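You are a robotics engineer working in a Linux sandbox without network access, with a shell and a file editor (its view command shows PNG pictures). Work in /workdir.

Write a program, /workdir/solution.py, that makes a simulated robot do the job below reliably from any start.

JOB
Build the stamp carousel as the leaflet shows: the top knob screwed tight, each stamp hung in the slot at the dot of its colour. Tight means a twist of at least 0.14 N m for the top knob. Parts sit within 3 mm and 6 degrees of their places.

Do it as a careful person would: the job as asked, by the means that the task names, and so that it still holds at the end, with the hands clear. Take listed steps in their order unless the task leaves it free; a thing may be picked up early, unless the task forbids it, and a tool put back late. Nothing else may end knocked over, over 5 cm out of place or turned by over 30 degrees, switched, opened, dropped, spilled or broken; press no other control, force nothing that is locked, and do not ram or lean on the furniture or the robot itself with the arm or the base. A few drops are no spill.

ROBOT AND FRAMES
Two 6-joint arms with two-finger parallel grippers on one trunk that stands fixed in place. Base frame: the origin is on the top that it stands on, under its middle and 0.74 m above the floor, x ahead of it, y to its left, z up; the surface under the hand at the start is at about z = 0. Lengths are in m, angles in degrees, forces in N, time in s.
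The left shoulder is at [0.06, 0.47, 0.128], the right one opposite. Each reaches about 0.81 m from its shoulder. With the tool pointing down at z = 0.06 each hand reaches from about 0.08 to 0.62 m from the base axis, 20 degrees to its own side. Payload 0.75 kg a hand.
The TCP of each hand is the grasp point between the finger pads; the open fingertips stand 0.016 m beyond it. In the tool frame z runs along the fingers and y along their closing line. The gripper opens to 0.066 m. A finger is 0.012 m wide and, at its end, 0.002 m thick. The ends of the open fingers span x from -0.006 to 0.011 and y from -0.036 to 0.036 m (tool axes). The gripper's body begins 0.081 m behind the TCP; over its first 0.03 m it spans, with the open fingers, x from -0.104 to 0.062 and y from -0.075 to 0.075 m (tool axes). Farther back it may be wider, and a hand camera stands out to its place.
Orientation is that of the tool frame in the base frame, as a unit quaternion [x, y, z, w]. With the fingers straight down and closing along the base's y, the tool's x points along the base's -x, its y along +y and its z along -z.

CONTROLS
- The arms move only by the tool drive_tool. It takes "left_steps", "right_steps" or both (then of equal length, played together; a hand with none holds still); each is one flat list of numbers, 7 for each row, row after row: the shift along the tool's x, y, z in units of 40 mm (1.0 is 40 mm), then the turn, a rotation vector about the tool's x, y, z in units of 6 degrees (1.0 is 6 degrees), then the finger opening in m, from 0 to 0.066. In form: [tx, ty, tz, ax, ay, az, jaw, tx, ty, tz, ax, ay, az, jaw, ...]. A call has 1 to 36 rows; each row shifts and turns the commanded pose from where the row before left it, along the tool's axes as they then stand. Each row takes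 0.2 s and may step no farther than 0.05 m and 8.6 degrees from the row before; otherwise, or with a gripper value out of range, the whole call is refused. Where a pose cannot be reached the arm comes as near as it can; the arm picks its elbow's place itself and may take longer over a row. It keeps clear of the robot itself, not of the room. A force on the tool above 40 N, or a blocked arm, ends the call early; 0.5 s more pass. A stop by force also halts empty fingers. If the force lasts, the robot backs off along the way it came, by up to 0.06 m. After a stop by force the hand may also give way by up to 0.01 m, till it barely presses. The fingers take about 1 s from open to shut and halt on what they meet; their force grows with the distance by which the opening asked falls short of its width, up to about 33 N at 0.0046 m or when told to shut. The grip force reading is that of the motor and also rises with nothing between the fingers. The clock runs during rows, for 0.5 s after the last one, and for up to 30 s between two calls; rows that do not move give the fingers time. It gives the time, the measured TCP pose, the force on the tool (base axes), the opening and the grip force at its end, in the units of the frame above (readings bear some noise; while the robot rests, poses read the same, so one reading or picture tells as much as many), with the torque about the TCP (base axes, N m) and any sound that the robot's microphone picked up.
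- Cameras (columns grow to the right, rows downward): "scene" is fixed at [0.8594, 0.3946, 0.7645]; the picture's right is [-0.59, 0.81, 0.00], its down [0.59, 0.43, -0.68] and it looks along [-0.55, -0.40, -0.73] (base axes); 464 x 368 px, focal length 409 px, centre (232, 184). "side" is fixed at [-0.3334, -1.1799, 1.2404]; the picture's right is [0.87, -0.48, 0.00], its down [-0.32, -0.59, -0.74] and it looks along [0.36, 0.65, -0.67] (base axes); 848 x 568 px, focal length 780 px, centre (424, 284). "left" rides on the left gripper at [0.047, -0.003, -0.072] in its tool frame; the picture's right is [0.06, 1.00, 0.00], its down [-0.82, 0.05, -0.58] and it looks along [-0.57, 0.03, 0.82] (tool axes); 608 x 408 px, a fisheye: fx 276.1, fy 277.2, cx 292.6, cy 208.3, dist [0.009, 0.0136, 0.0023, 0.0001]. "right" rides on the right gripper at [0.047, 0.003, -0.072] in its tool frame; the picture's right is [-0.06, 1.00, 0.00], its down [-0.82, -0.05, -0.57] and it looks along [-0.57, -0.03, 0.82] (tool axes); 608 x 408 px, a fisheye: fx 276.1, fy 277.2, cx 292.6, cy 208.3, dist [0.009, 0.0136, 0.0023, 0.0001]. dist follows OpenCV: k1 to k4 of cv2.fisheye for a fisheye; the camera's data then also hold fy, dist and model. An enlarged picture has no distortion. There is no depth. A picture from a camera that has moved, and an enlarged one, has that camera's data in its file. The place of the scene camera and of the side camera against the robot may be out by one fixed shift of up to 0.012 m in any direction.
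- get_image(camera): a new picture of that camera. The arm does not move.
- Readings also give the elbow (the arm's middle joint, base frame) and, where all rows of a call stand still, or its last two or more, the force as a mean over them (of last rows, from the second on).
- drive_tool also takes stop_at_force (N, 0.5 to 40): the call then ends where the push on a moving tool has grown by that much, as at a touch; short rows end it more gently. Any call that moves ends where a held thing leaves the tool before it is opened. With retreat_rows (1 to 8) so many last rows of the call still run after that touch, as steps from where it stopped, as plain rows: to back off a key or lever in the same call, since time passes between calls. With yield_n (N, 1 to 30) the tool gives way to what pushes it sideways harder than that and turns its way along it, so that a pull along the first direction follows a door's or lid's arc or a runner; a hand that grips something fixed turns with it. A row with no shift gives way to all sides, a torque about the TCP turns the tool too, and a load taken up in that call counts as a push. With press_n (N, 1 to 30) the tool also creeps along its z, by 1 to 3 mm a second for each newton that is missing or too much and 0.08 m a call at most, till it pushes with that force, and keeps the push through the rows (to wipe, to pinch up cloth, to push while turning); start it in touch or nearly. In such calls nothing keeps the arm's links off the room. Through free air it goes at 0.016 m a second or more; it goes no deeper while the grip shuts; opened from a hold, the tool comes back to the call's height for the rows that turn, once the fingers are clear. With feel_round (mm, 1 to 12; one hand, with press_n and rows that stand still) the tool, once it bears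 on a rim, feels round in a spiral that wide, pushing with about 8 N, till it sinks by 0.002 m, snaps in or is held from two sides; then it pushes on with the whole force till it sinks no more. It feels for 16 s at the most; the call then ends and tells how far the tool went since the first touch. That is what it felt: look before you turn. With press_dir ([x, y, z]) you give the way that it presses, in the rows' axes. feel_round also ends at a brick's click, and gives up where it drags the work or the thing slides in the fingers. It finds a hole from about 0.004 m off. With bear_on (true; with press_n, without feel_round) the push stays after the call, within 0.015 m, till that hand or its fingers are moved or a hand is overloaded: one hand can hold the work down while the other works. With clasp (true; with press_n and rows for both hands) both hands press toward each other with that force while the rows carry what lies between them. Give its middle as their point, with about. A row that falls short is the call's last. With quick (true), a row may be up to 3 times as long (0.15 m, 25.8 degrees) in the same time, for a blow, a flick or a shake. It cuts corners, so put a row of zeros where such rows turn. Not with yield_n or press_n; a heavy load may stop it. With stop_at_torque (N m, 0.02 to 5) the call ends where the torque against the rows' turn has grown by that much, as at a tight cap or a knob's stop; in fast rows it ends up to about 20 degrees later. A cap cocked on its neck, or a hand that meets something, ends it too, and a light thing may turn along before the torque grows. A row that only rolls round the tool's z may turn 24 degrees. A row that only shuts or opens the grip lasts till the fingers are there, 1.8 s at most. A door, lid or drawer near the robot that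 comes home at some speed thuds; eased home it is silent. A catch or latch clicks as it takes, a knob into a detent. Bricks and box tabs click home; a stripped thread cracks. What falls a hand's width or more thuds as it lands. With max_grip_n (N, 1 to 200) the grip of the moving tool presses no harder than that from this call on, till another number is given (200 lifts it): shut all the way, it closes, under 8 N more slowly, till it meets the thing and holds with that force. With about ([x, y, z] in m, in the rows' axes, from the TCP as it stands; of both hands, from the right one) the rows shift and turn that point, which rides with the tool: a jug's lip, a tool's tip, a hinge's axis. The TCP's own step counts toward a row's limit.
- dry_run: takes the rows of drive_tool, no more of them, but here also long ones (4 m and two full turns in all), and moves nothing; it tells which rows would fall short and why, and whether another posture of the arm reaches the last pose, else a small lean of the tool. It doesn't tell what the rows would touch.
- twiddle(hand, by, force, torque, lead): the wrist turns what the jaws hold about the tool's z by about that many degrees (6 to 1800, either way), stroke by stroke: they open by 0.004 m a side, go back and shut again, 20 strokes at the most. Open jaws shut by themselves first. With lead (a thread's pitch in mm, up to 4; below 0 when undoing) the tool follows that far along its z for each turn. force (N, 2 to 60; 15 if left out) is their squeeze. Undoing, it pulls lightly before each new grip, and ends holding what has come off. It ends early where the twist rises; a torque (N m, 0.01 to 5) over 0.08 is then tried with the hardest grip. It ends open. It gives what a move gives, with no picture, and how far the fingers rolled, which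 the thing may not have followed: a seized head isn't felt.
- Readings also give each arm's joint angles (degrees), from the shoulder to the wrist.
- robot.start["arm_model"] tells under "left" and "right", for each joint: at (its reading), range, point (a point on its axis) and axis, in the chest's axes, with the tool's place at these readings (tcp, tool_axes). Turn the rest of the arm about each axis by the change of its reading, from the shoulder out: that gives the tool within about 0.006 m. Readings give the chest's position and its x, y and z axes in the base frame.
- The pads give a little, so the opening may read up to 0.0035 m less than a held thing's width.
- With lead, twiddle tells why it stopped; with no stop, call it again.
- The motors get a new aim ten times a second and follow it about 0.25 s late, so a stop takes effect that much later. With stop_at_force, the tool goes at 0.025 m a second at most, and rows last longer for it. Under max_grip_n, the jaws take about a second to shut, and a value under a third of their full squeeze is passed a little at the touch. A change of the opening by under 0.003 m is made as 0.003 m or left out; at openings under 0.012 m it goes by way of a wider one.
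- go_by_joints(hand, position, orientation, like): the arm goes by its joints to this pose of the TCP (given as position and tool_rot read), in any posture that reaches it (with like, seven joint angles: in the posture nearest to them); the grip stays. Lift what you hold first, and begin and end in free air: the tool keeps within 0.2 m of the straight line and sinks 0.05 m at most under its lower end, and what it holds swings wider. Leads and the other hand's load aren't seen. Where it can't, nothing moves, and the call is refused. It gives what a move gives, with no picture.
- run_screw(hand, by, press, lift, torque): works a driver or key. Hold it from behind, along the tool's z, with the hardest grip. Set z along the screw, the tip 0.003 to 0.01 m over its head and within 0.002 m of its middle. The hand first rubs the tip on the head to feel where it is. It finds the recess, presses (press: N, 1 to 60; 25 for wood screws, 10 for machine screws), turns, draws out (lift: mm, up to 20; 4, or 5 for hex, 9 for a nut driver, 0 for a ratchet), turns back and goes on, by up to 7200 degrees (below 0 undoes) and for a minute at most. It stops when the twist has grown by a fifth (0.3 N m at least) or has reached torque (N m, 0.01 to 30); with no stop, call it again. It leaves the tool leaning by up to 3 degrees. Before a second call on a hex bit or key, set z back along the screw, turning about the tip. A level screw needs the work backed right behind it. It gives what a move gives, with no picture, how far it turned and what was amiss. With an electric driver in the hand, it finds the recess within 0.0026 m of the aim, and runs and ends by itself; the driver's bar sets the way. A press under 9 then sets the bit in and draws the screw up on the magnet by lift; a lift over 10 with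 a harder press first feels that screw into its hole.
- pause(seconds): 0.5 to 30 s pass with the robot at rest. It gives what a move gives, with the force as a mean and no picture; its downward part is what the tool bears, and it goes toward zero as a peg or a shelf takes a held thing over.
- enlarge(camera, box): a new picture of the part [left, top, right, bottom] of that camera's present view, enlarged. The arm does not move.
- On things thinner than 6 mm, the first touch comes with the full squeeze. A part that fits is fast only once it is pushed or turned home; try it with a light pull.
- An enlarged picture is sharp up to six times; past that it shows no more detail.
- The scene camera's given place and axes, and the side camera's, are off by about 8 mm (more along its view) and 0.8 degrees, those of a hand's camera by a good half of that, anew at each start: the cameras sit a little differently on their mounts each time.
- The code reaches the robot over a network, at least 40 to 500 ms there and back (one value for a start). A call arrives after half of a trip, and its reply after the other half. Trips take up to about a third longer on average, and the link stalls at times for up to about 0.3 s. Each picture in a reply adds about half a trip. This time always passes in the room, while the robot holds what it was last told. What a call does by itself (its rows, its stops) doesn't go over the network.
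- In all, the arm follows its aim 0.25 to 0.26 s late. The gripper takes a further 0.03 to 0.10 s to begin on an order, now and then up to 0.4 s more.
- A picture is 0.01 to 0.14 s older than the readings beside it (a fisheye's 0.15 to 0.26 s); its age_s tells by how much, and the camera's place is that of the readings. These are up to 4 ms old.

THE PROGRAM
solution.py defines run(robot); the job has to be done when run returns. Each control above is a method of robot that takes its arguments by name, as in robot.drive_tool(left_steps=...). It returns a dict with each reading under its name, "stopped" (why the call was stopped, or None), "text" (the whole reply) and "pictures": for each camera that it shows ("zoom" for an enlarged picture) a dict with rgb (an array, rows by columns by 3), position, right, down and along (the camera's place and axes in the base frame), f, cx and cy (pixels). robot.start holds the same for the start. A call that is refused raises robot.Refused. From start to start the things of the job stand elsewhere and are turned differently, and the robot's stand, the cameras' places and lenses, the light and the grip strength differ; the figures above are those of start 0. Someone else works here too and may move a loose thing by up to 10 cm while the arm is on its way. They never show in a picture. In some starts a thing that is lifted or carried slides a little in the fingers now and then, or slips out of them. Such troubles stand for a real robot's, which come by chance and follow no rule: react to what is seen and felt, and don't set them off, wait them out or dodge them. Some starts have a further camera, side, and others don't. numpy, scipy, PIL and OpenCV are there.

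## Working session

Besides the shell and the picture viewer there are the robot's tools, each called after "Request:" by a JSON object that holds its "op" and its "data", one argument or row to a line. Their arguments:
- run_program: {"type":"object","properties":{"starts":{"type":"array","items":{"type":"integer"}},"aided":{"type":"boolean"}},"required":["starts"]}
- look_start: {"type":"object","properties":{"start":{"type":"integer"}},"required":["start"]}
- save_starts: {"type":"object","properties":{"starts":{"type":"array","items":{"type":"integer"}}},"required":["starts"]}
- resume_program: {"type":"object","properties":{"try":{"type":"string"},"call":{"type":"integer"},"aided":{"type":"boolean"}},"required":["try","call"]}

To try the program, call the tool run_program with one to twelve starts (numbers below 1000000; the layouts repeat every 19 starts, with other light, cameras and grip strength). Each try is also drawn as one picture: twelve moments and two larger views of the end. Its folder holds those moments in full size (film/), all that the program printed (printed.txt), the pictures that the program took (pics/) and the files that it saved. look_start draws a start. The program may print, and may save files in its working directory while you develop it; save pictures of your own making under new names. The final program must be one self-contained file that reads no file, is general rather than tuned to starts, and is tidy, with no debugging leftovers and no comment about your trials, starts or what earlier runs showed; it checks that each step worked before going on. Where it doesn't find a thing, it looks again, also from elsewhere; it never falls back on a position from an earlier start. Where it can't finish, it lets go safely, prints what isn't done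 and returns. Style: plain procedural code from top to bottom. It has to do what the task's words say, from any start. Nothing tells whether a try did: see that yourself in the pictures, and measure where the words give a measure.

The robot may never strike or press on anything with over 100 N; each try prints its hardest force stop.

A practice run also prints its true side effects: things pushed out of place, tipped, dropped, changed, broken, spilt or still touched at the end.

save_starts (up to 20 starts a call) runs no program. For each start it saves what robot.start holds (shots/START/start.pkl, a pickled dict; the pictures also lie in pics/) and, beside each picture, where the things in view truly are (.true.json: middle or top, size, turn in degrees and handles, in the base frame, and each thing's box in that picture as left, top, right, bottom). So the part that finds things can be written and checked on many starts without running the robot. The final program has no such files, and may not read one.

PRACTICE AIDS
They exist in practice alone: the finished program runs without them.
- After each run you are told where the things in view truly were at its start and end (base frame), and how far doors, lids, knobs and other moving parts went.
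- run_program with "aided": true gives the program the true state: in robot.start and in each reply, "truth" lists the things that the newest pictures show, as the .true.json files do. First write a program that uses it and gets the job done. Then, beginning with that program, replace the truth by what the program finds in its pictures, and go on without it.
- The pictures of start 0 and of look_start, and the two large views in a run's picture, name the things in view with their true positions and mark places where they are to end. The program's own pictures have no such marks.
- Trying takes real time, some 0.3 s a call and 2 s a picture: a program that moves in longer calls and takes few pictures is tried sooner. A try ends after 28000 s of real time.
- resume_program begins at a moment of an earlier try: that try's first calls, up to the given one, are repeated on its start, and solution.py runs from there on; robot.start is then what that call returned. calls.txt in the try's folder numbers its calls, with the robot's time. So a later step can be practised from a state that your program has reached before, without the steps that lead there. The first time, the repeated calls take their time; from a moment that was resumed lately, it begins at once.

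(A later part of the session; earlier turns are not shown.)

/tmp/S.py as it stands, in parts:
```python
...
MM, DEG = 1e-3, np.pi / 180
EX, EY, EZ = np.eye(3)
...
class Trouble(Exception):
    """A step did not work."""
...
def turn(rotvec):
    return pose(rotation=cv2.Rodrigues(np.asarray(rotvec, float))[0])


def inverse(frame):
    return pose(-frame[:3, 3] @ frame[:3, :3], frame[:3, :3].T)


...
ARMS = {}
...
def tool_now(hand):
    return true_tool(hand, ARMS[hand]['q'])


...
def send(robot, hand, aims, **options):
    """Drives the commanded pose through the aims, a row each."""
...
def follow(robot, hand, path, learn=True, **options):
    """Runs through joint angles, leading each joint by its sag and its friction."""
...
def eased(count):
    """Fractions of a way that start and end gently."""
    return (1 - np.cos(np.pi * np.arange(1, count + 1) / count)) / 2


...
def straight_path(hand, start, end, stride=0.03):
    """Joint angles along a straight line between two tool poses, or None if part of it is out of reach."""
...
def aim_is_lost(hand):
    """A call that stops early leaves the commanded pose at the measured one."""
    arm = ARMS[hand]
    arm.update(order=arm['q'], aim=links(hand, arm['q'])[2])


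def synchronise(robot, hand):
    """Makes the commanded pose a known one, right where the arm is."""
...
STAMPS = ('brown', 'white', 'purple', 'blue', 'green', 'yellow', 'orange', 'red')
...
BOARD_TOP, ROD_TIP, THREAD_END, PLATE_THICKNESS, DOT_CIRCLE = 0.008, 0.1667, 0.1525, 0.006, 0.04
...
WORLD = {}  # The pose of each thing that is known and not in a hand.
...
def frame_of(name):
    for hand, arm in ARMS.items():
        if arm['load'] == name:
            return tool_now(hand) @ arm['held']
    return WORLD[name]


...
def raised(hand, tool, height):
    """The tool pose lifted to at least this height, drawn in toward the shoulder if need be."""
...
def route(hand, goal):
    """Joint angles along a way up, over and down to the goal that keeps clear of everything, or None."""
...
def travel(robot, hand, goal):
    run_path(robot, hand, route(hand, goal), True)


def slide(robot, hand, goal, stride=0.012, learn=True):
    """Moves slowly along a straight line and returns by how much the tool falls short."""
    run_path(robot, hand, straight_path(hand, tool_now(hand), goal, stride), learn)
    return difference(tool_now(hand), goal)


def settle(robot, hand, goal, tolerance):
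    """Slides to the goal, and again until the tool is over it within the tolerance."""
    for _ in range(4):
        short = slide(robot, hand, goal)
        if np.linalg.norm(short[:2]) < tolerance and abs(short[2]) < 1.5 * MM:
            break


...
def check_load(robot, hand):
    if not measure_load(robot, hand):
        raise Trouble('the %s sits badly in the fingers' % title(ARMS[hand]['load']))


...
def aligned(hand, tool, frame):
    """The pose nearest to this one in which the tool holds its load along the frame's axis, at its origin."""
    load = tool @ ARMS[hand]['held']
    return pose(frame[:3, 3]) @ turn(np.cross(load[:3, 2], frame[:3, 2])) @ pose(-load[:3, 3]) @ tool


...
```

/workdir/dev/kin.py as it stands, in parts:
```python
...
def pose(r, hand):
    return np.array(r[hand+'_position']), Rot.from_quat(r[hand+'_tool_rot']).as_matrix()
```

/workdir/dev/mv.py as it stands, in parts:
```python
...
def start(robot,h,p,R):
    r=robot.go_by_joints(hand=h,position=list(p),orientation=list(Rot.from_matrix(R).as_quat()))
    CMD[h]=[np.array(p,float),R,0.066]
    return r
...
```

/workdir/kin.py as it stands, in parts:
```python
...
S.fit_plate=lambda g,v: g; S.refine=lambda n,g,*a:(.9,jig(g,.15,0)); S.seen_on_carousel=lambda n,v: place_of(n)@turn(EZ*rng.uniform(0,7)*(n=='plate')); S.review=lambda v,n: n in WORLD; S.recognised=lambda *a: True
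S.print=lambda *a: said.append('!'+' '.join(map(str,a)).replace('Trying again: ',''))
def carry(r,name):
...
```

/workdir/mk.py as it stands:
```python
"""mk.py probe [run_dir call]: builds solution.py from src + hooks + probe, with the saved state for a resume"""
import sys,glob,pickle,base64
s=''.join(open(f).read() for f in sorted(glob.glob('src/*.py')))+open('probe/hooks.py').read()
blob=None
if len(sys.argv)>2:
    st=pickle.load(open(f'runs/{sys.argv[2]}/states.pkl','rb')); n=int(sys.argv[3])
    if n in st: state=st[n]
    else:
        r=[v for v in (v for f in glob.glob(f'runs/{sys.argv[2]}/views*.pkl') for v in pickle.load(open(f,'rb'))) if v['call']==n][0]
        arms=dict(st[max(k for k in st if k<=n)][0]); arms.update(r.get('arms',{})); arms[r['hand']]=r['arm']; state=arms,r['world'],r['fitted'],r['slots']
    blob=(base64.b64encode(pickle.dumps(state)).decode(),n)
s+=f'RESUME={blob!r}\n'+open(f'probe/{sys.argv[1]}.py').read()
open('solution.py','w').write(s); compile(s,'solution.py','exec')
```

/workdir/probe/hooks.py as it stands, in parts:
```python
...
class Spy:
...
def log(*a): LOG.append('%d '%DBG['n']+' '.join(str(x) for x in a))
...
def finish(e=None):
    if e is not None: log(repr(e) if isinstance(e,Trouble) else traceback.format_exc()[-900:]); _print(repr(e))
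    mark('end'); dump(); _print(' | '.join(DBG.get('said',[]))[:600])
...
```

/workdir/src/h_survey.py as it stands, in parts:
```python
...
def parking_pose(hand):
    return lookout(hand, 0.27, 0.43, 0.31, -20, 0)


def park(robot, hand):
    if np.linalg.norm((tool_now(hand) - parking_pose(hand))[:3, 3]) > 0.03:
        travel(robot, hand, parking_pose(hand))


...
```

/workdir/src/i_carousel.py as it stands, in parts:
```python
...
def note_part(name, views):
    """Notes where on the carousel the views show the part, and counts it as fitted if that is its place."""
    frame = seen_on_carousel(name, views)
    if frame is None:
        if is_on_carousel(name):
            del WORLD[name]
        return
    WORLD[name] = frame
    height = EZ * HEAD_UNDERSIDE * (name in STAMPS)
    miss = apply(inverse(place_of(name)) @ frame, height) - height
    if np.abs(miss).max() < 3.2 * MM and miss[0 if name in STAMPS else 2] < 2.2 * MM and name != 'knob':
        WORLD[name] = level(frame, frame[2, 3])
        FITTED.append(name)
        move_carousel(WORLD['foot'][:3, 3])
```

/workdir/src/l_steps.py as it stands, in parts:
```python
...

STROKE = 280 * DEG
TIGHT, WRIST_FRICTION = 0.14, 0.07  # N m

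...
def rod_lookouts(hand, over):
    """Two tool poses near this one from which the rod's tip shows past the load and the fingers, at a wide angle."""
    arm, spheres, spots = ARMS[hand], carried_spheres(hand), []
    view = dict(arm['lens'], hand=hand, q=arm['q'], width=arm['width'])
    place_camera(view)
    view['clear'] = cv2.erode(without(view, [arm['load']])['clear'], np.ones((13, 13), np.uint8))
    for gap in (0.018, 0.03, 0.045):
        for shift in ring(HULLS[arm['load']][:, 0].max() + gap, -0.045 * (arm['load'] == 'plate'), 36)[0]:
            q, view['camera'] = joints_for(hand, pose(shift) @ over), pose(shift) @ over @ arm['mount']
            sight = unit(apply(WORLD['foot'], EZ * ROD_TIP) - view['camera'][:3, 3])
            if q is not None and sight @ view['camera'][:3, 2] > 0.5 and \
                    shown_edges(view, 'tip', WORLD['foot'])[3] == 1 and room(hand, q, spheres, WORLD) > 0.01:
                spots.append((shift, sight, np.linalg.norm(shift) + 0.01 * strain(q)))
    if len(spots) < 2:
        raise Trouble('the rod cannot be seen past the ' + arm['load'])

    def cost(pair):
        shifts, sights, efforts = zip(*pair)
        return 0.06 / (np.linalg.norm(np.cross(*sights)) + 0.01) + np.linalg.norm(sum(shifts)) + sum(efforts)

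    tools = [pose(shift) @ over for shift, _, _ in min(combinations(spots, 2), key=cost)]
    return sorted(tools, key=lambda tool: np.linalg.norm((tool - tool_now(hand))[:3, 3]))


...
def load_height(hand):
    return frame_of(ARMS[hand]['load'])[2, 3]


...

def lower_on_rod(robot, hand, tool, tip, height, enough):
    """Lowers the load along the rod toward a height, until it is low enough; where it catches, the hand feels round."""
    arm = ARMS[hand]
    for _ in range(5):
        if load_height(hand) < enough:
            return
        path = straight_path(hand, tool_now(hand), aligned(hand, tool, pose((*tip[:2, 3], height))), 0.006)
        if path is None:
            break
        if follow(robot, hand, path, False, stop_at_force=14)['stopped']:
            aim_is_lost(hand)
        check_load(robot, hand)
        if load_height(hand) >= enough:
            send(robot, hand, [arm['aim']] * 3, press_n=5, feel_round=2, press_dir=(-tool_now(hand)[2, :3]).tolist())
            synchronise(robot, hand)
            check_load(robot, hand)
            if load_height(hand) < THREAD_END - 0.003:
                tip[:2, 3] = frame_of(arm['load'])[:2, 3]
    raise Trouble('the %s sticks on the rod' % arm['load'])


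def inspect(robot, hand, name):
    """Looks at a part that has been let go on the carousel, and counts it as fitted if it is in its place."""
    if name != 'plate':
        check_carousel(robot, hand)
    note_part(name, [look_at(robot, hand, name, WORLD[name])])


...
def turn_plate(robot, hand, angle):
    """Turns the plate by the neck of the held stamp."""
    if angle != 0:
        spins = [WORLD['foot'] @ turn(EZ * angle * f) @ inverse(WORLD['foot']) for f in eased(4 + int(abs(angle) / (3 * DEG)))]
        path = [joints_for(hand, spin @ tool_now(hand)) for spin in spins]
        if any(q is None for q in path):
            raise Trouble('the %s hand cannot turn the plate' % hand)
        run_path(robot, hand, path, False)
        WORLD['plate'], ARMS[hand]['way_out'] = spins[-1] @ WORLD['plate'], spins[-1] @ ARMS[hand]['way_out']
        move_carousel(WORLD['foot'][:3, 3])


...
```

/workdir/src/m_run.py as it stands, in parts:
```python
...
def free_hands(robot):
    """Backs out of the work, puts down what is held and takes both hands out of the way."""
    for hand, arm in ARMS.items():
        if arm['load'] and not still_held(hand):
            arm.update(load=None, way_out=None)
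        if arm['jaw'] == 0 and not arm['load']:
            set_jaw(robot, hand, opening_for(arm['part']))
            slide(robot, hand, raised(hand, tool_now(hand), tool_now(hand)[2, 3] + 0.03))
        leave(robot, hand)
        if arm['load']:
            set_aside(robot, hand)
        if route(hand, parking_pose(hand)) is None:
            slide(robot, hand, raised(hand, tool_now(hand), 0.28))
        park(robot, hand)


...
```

```bash
cd /workdir && for d in runs/036* runs/033*; do echo $d; grep -E "STOPPED|since the first touch|=====" $d/log.txt | grep -v TEXT | awk '/=====/{part=$3; next} {if (part!="knob") print "  ",part,$0}' | sed -e 's/the force on the tool changed by as much.*//' | cut -c1-170; done
```

```text
runs/036_start76
   column 84 STOPPED drive_tool stopped in row 3 (left hand): it sank and bears again, or is held from two sides; the commanded pose is now the measured one
   column 84 drive_tool t=221 ['the left tool went since the first touch: [0.0012, -0.0009, -0.0236]'] [0 -0 1] w19.3 g32
   collar 168 STOPPED drive_tool stopped in row 3 (left hand): it sank and bears again, or is held from two sides; the commanded pose is now the measured one
   collar 168 drive_tool t=397 ['the left tool went since the first touch: [-0.0002, -0.0012, -0.0259]'] [-0 1 0] w17.6 g33
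runs/036_start78
   bearing 143 STOPPED drive_tool stopped in row 3 (left hand): it sank and bears again, or is held from two sides; the commanded pose is now the measured one
   bearing 143 drive_tool t=354 ['the left tool went since the first touch: [0.0013, -0.0003, -0.0725]'] [1 -2 4] w29.2 g33
   plate 173 STOPPED drive_tool stopped in row 3 (left hand): it sank and bears again, or is held from two sides; the commanded pose is now the measured one
   plate 173 drive_tool t=408 ['the left tool went since the first touch: [0.0004, 0.001, -0.0601]'] [-1 0 4] w23.2 g33
   collar 200 STOPPED drive_tool stopped in row 3 (left hand): it sank and bears again, or is held from two sides; the commanded pose is now the measured one
   collar 200 drive_tool t=464 ['the left tool went since the first touch: [-0.0004, 0.0005, -0.0387]'] [2 -4 5] w17.5 g33
runs/036_start79
   bearing 108 drive_tool t=271 ['the left tool went since the first touch: [0.0007, 0.0009, -0.0727]'] [-3 -0 5] w28.1 g33
   plate 155 drive_tool t=367 ['the left tool went since the first touch: [0.0002, -0.0003, -0.0008]'] [-3 5 6] w23.9 g34
   dish 212 STOPPED drive_tool stopped in row 7 (right hand): 
   dish 214 STOPPED drive_tool stopped in row 3 (right hand): it sank and bears again, or is held from two sides; the commanded pose is now the measured one
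   dish 214 drive_tool t=487 ['the right tool went since the first touch: [0.0007, 0.0024, -0.019]'] [3 7 6] w48.9 g28
runs/036_start80
   bearing 107 STOPPED drive_tool stopped in row 3 (left hand): 
runs/036_start82
   column 74 drive_tool t=201 ['the left tool went since the first touch: [0.0002, 0.0003, -0.0575]'] [2 4 7] w19.2 g29
   bearing 124 drive_tool t=325 ['the left tool went since the first touch: [-0.0005, -0.0001, -0.0599]'] [1 -0 4] w28.3 g29
   plate 173 drive_tool t=420 ['the left tool went since the first touch: [0.0005, 0.0006, -0.0004]'] [-3 -4 12] w23.4 g29
runs/036_start83
   bearing 93 drive_tool t=256 ['the left tool went since the first touch: [0.0003, -0.002, -0.0062]'] [5 -10 10] w28.4 g20
   plate 159 STOPPED drive_tool stopped in row 3 (left hand): it sank and bears again, or is held from two sides; the commanded pose is now the measured one
   plate 159 drive_tool t=373 ['the left tool went since the first touch: [-0.0001, 0.0002, -0.033]'] [1 -1 0] w23.6 g20
   collar 190 STOPPED drive_tool stopped in row 3 (left hand): it sank and bears again, or is held from two sides; the commanded pose is now the measured one
   collar 190 drive_tool t=442 ['the left tool went since the first touch: [0.0002, 0.0003, -0.0386]'] [1 -2 4] w17.5 g20
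   dish 221 STOPPED drive_tool stopped in row 3 (right hand): it sank and bears again, or is held from two sides; the commanded pose is now the measured one
   dish 221 drive_tool t=506 ['the right tool went since the first touch: [-0.0014, -0.001, -0.0191]'] [0 -1 3] w48.8 g18
runs/036_start84
   column 77 STOPPED drive_tool stopped in row 10 (left hand): 
   column 79 drive_tool t=219 ['the left tool went since the first touch: [-0.0001, 0.0011, -0.0042]'] [-4 13 4] w18.9 g33
   column 82 STOPPED drive_tool stopped in row 9 (left hand): 
   column 84 drive_tool t=242 ['the left tool went since the first touch: [0.0007, -0.0013, -0.0041]'] [-4 10 10] w18.9 g33
   column 87 STOPPED drive_tool stopped in row 9 (left hand): 
   column 89 drive_tool t=264 ['the left tool went since the first touch: [0.0022, -0.0042, -0.0034]'] [-0 3 11] w18.9 g33
   column 92 STOPPED drive_tool stopped in row 9 (left hand): 
   column 94 drive_tool t=287 ['the left tool went since the first touch: [-0.0008, 0.0014, -0.0066]'] [0 -2 7] w18.9 g33
   plate 197 STOPPED drive_tool stopped in row 3 (left hand): it sank and bears again, or is held from two sides; the commanded pose is now the measured one
   plate 197 drive_tool t=518 ['the left tool went since the first touch: [0.0001, -0.0001, -0.048]'] [1 -4 0] w24.1 g33
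   plate 202 STOPPED drive_tool stopped in row 3 (left hand): it sank and bears again, or is held from two sides; the commanded pose is now the measured one
   plate 202 drive_tool t=529 ['the left tool went since the first touch: [0.0001, -0.0003, -0.0071]'] [2 -6 4] w24.1 g33
   collar 232 STOPPED drive_tool stopped in row 3 (left hand): it sank and bears again, or is held from two sides; the commanded pose is now the measured one
   collar 232 drive_tool t=592 ['the left tool went since the first touch: [0.0, -0.0001, -0.0386]'] [3 -8 6] w17.0 g33
runs/036_start87
   column 128 drive_tool t=339 ['the right tool went since the first touch: [-0.0005, -0.0027, -0.0672]'] [1 2 4] w19.3 g25
   bearing 191 STOPPED drive_tool stopped in row 7 (left hand): 
   bearing 193 drive_tool t=494 ['the left tool went since the first touch: [-0.0006, 0.0004, -0.0726]'] [2 -0 4] w28.3 g25
   plate 224 drive_tool t=553 ['the left tool went since the first touch: [0.0003, -0.0008, -0.0459]'] [1 0 5] w23.5 g25
   collar 254 STOPPED drive_tool stopped in row 3 (left hand): it sank and bears again, or is held from two sides; the commanded pose is now the measured one
   collar 254 drive_tool t=617 ['the left tool went since the first touch: [0.0005, 0.0005, -0.0387]'] [1 -2 5] w17.9 g25
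   dish 281 STOPPED drive_tool stopped in row 6 (right hand): 
   dish 283 drive_tool t=687 ['the right tool went since the first touch: [0.0004, 0.0002, -0.0003]'] [-2 -2 9] w48.7 g24
runs/036_start89
   bearing 104 drive_tool t=259 ['the left tool went since the first touch: [-0.0011, 0.0007, -0.04]'] [0 -2 4] w28.3 g29
   plate 135 STOPPED drive_tool stopped in row 3 (left hand): it sank and bears again, or is held from two sides; the commanded pose is now the measured one
   plate 135 drive_tool t=315 ['the left tool went since the first touch: [0.0001, 0.0001, -0.0626]'] [2 -3 0] w23.4 g29
   collar 162 STOPPED drive_tool stopped in row 3 (left hand): it sank and bears again, or is held from two sides; the commanded pose is now the measured one
   collar 162 drive_tool t=366 ['the left tool went since the first touch: [0.0005, 0.0003, -0.0387]'] [-1 -0 5] w17.6 g29
runs/036_start92
   bearing 106 STOPPED drive_tool stopped in row 3 (left hand): it sank and bears again, or is held from two sides; the commanded pose is now the measured one
   bearing 106 drive_tool t=259 ['the left tool went since the first touch: [0.0001, -0.0004, -0.0728]'] [1 -2 4] w28.2 g34
   dish 225 drive_tool t=507 ['the right tool went since the first touch: [0.0002, -0.0006, -0.0001]'] [-0 1 8] w48.4 g33
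runs/033_start57
runs/033_start58
   column 74 drive_tool t=188 ['the left tool went since the first touch: [-0.0006, 0.0024, -0.0771]'] [2 -0 5] w20.0 g26
   plate 131 drive_tool t=294 ['the left tool went since the first touch: [-0.0002, 0.0014, -0.056]'] [2 -5 4] w23.7 g26
   collar 160 STOPPED drive_tool stopped in row 3 (left hand): it sank and bears again, or is held from two sides; the commanded pose is now the measured one
   collar 160 drive_tool t=351 ['the left tool went since the first touch: [-0.0006, 0.0004, -0.0376]'] [-4 10 -3] w17.3 g26
runs/033_start59
   bearing 178 drive_tool t=484 ['the left tool went since the first touch: [-0.0011, -0.0008, -0.0011]'] [8 2 11] w29.3 g32
   plate 207 drive_tool t=546 ['the left tool went since the first touch: [0.0003, -0.0004, -0.0003]'] [-7 6 10] w23.6 g32
   plate 212 STOPPED drive_tool stopped in row 3 (left hand): it sank and bears again, or is held from two sides; the commanded pose is now the measured one
   plate 212 drive_tool t=562 ['the left tool went since the first touch: [-0.0002, -0.0008, -0.0627]'] [0 -1 4] w23.2 g33
   dish 269 STOPPED drive_tool stopped in row 3 (right hand): it sank and bears again, or is held from two sides; the commanded pose is now the measured one
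   dish 269 drive_tool t=666 ['the right tool went since the first touch: [-0.0001, -0.0002, -0.0185]'] [-0 -1 3] w48.6 g30
runs/033_start63
   bearing 104 drive_tool t=266 ['the left tool went since the first touch: [-0.001, -0.0013, -0.0717]'] [1 1 3] w29.2 g20
   plate 135 STOPPED drive_tool stopped in row 3 (left hand): it sank and bears again, or is held from two sides; the commanded pose is now the measured one
   plate 135 drive_tool t=332 ['the left tool went since the first touch: [-0.0005, 0.0002, -0.0627]'] [2 -2 4] w23.5 g20
   collar 181 STOPPED drive_tool stopped in row 3 (left hand): it sank and bears again, or is held from two sides; the commanded pose is now the measured one
   collar 181 drive_tool t=438 ['the left tool went since the first touch: [0.0007, -0.0028, -0.0049]'] [2 -4 5] w17.9 g20
   collar 184 STOPPED drive_tool stopped in row 3 (left hand): 
   collar 186 STOPPED drive_tool stopped in row 3 (left hand): it sank and bears again, or is held from two sides; the commanded pose is now the measured one
   collar 186 drive_tool t=454 ['the left tool went since the first touch: [-0.001, 0.0007, -0.0362]'] [1 -3 5] w17.7 g20
runs/033_start66
   bearing 105 drive_tool t=240 ['the left tool went since the first touch: [0.0001, 0.0007, -0.0664]'] [2 -3 5] w28.2 g33
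   dish 211 STOPPED drive_tool stopped in row 3 (right hand): it sank and bears again, or is held from two sides; the commanded pose is now the measured one
   dish 211 drive_tool t=405 ['the right tool went since the first touch: [-0.0002, -0.0009, -0.0186]'] [-2 -5 -1] w50.5 g33
runs/033_start67
   bearing 102 STOPPED drive_tool stopped in row 6 (left hand): 
   bearing 104 STOPPED drive_tool stopped in row 3 (left hand): it sank and bears again, or is held from two sides; the commanded pose is now the measured one
   bearing 104 drive_tool t=227 ['the left tool went since the first touch: [0.0011, -0.0006, -0.0154]'] [-2 4 -3] w28.1 g33
   plate 132 STOPPED drive_tool stopped in row 3 (left hand): it sank and bears again, or is held from two sides; the commanded pose is now the measured one
   plate 132 drive_tool t=278 ['the left tool went since the first touch: [0.0007, 0.0008, -0.0628]'] [-1 3 -1] w23.2 g33
   collar 162 STOPPED drive_tool stopped in row 3 (left hand): it sank and bears again, or is held from two sides; the commanded pose is now the measured one
   collar 162 drive_tool t=330 ['the left tool went since the first touch: [0.0007, -0.0001, -0.0139]'] [2 -4 5] w17.3 g33
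   dish 193 STOPPED drive_tool stopped in row 3 (right hand): it sank and bears again, or is held from two sides; the commanded pose is now the measured one
   dish 193 drive_tool t=385 ['the right tool went since the first touch: [-0.0011, 0.0007, -0.0187]'] [1 4 5] w48.4 g32
   blue 544 STOPPED drive_tool stopped in row 8 (right hand): the held thing left the tool; the commanded pose is now the measured one
runs/033_start68
   column 101 STOPPED drive_tool stopped in row 4 (left hand): the force on the tool passed its limit at 49 N (the readings are from after the stop); the commanded pose i
runs/033_start70
   bearing 91 STOPPED drive_tool stopped in row 3 (left hand): it sank and bears again, or is held from two sides; the commanded pose is now the measured one
   bearing 91 drive_tool t=215 ['the left tool went since the first touch: [-0.0001, -0.0015, -0.0348]'] [0 -2 0] w28.2 g33
```

```bash
cd /workdir && for d in runs/036*; do echo $d $(grep -E "^[0-9]+  turn" $d/log.txt | awk '{print substr($3,1,2)"/"substr($4,1,2) $5 $6}'); done; grep -E "noted" runs/036_start92/log.txt | tail -18
```

```text
runs/036_start76 br/br@-162+75 wh/wh@-133+40 pu/pu@-137+45 bl/bl@-137+45 gr/gr@-136+45 ye/ye@-136+45 or/or@-136+45 re/re@-136+0
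runs/036_start78 br/br@-151+65 wh/wh@-132+40 pu/pu@-139+50 bl/bl@-134+45 gr/gr@-136+45 ye/ye@-138+50 or/or@-134+45 re/re@-136+0
runs/036_start79 br/br@-174+85 wh/wh@-135+45 pu/pu@-133+40 bl/bl@-141+55 gr/gr@-131+40 ye/ye@-137+50 or/or@-133+40 re/re@-140+0
runs/036_start80
runs/036_start82 br/br@-159+65 wh/wh@-138+45 pu/pu@-138+45 bl/bl@-139+45 gr/gr@-140+50 ye/ye@-137+45 or/or@-137+45 re/re@-138+0
runs/036_start83 br/br@-155+65 wh/wh@-136+40 pu/pu@-142+50 bl/bl@-140+45 gr/gr@-140+45 ye/ye@-142+50 or/or@-136+40 re/re@-143+0
runs/036_start84 br/br@-174+80 wh/wh@-138+45 pu/pu@-137+45 bl/bl@-138+45 gr/gr@-138+45 ye/ye@-136+45 or/or@-137+45 re/re@-134+0
runs/036_start87 br/re@-117+25 br/br@-139+50 wh/wh@-132+45 pu/pu@-133+45 bl/bl@-135+45 gr/gr@-135+45 ye/ye@-135+50 or/or@-133+45 re/re@-134+0
runs/036_start89 br/br@-156+65 wh/wh@-137+40 pu/pu@-142+50 bl/bl@-139+45 gr/gr@-139+45 ye/ye@-139+45 or/or@-139+45 re/re@-139+0
runs/036_start92 br/re@-141+55 br/br@-130+45 wh/wh@-130+40 pu/pu@-136+50 bl/bl@-131+45 gr/gr@-130+40 ye/ye@-136+50 or/or@-131+45 re/re@-134+0
571   noted red True [-1.8 -0.4 -0.6] sup 0.91
573   noted white True [1.6 -0.8 -0.3] sup 0.76
573   noted green True [0.2 0.4 -0.8] sup 0.95
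573   noted yellow True [-1.5 0.5 -0.5] sup 0.98
573   noted orange True [-1.2 0.4 -0.5] sup 0.89
573   noted red True [-1.8 -0.2 -0.5] sup 0.93
576   noted brown True [0.2 -1.2 -0.8] sup 0.89
576   noted purple True [2.0 -1.5 -0.7] sup 0.91
576   noted blue False [2.6 -1.6 -1.0] sup 0.95
594   noted blue True [-0.6 -0.2 -0.8] sup 0.94
596   noted brown True [0.0 -1.0 -0.8] sup 0.89
596   noted white True [1.9 -1.3 -0.3] sup 0.93
596   noted purple True [2.0 -1.4 -0.6] sup 0.91
596   noted blue True [-0.7 -0.1 -0.9] sup 0.95
596   noted green True [0.2 0.1 -0.9] sup 0.90
596   noted red True [-1.4 0.3 -1.0] sup 0.94
599   noted yellow True [-1.5 0.6 -0.5] sup 0.98
599   noted orange True [-1.1 0.5 -0.5] sup 0.91
```

```bash
cd /workdir && cat > e.py <<'E'
from dev.ed import *
sub('h_survey.py',"""> 0.03:
        travel(robot, hand, parking_pose(hand))""","""> 0.03:
        if route(hand, parking_pose(hand)) is None:
            slide(robot, hand, raised(hand, tool_now(hand), 0.28))
        travel(robot, hand, parking_pose(hand))""")
sub('m_run.py',"""        if route(hand, parking_pose(hand)) is None:
            slide(robot, hand, raised(hand, tool_now(hand), 0.28))
""","")
cut('l_steps.py','def lower_on_rod','def inspect','''def lower_on_rod(robot, hand, tool, tip, height, enough):
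    """Lowers the load along the rod toward a height, until it is low enough.

    Where it catches, the hand feels round; where it is wedged, it is eased up and set straight."""
    arm = ARMS[hand]
    for _ in range(5):
        path = straight_path(hand, tool_now(hand), aligned(hand, tool, pose((*tip[:2, 3], height))), 0.006)
        if load_height(hand) < enough or path is None:
            break
        if follow(robot, hand, path, False, stop_at_force=14)['stopped']:
            aim_is_lost(hand)
        check_load(robot, hand)
        caught_at = load_height(hand)
        if caught_at < enough:
            break
        send(robot, hand, [arm['aim']] * 3, press_n=5, feel_round=2, press_dir=(-tool_now(hand)[2, :3]).tolist())
        synchronise(robot, hand)
        check_load(robot, hand)
        if load_height(hand) < min(caught_at - 0.008, THREAD_END - 0.003):
            tip[:2, 3] = frame_of(arm['load'])[:2, 3]
        elif load_height(hand) >= enough:
            settle(robot, hand, aligned(hand, tool, pose((*tip[:2, 3], load_height(hand) + 0.003))), 0.8 * MM)
    if load_height(hand) >= enough:
        raise Trouble('the %s sticks on the rod' % arm['load'])


''')
sub('l_steps.py',"for gap in (0.018, 0.03, 0.045):","for gap in (0.018, 0.03, 0.045, 0.065):")
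sub('l_steps.py',"""        spins = [WORLD['foot'] @ turn(EZ * angle * f) @ inverse(WORLD['foot']) for f in eased(4 + int(abs(angle) / (3 * DEG)))]
""","""        spins = [WORLD['foot'] @ turn(EZ * angle * f) @ inverse(WORLD['foot'])
                 for f in eased(4 + int(abs(angle) / PLATE_PACE))]
""")
sub('l_steps.py',"STROKE = 280 * DEG\n","STROKE, PLATE_PACE = 280 * DEG, 3 * DEG\n")
sub('i_carousel.py',"""    if np.abs(miss).max() < 3.2 * MM and miss[0 if name in STAMPS else 2] < 2.2 * MM and name != 'knob':
""","""    home = miss[0] < 1.5 * MM if name in STAMPS else miss[2] < 2.2 * MM
    if home and np.abs(miss).max() < 3.2 * MM and name != 'knob':
""")
E
python e.py && sed -i 's/^S.print=lambda/S.rod_lookouts=lambda h,over:[pose(d)@over for d in ring(HULLS[ARMS[h]["load"]][:,0].max()+.03,0,12)[0] if joints_for(h,pose(d)@over) is not None and room(h,joints_for(h,pose(d)@over),carried_spheres(h),WORLD)>.01][:2]\nS.print=lambda/' kin.py && (timeout 560 python kin.py h0 1 > /tmp/k0.txt & timeout 560 python kin.py h1 1 > /tmp/k1.txt; wait; cat /tmp/k0.txt /tmp/k1.txt | cut -c1-400)
```

```text
0 1 t=739 calls=302 cpu=82 [23.37 -4.19] purple:r-70>U50,-37 blue:r107>L50,-34 blue:r55>U48,-50 !The carousel is built.
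2 1 t=639 calls=266 cpu=41 [23.14 -3.92] !The carousel is built.
4 1 t=752 calls=286 cpu=46 [22.37 -4.07] !the brown stamp cannot be found !Not fitted: brown
6 1 t=770 calls=318 cpu=118 [23.6  -4.01] collar:l-55>U44,26 knob:r-138>L44,-51 knob:r42>U44,-50 purple:r-107N>L44,-53 purple:r55>U44,-50 !The carousel is built.
8 1 t=696 calls=286 cpu=44 [23.5  -4.11] yellow:r-70>U45,-37 !The carousel is built.
10 1 t=695 calls=291 cpu=40 [19.96  0.07] knob:r-138>L42,-45 knob:r42>U30,-42 !The carousel is built.
12 1 t=572 calls=247 cpu=22 [26.66 -4.26] !The carousel is built.
14 1 t=634 calls=261 cpu=27 [23.6  -4.33] !The carousel is built.
16 1 t=677 calls=281 cpu=47 [22.06 -2.65] yellow:r-70>U47,-34 !The carousel is built.
18 1 t=645 calls=268 cpu=48 [22.5  -3.92] !The carousel is built.
1 1 t=691 calls=288 cpu=86 [22.44 -1.97] collar:l-55>U50,29 yellow:r125>L43,-40 yellow:r55>U29,-34 !The carousel is built.
3 1 t=703 calls=289 cpu=72 [23.47 -4.17] purple:r-125>L50,-34 purple:r55>U42,-48 !The carousel is built.
5 1 t=631 calls=265 cpu=43 [23.   -4.14] !The carousel is built.
7 1 t=662 calls=277 cpu=70 [26.17 -4.28] blue:r-90N>L42,-43 blue:r55>U42,-47 !The carousel is built.
9 1 t=645 calls=270 cpu=39 [23.46 -4.03] !The carousel is built.
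11 1 t=712 calls=293 cpu=56 [23.08 -3.93] yellow:r-125>L51,-34 yellow:r55>U42,-47 !The carousel is built.
13 1 t=623 calls=267 cpu=43 [26.51 -4.11] collar:l-55>U48,28 purple:r-70>U42,-50 !The carousel is built.
15 1 t=624 calls=267 cpu=37 [22.38 -3.9 ] !The carousel is built.
17 1 t=634 calls=269 cpu=50 [23.55 -4.11] yellow:r-55>U42,-50 !The carousel is built.
```

```bash
cd /workdir && grep "survey missing" runs/036*/log.txt; cat > probe/p6.py <<'E'
ATTEMPTS=4
_run=run
def run(robot):
    global PLATE_PACE
    PLATE_PACE=(1.2,7)[int(round(abs(robot.start['left_position'][0])*1e4+abs(robot.start['right_position'][1])*1e4))%2]*DEG
    log('PACE',PLATE_PACE/DEG)
    try: _run(Spy(robot)); finish()
    except Exception as e: finish(e)
E
python mk.py p6
```

```text
runs/036_start76/log.txt:38 survey missing [] [4, 3, 2, 1, 0, 7, 6, 5]
runs/036_start78/log.txt:38 survey missing [] [5, 4, 3, 2, 1, 0, 7, 6]
runs/036_start79/log.txt:38 survey missing [] [4, 3, 2, 1, 0, 7, 6, 5]
runs/036_start80/log.txt:38 survey missing [] [4, 3, 2, 1, 0, 7, 6, 5]
runs/036_start82/log.txt:38 survey missing [] [4, 3, 2, 1, 0, 7, 6, 5]
runs/036_start83/log.txt:38 survey missing [] [5, 4, 3, 2, 1, 0, 7, 6]
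runs/036_start84/log.txt:38 survey missing [] [4, 3, 2, 1, 0, 7, 6, 5]
runs/036_start87/log.txt:38 survey missing [] [5, 4, 3, 2, 1, 0, 7, 6]
runs/036_start89/log.txt:38 survey missing [] [4, 3, 2, 1, 0, 7, 6, 5]
runs/036_start92/log.txt:38 survey missing [] [4, 3, 2, 1, 0, 7, 6, 5]
```

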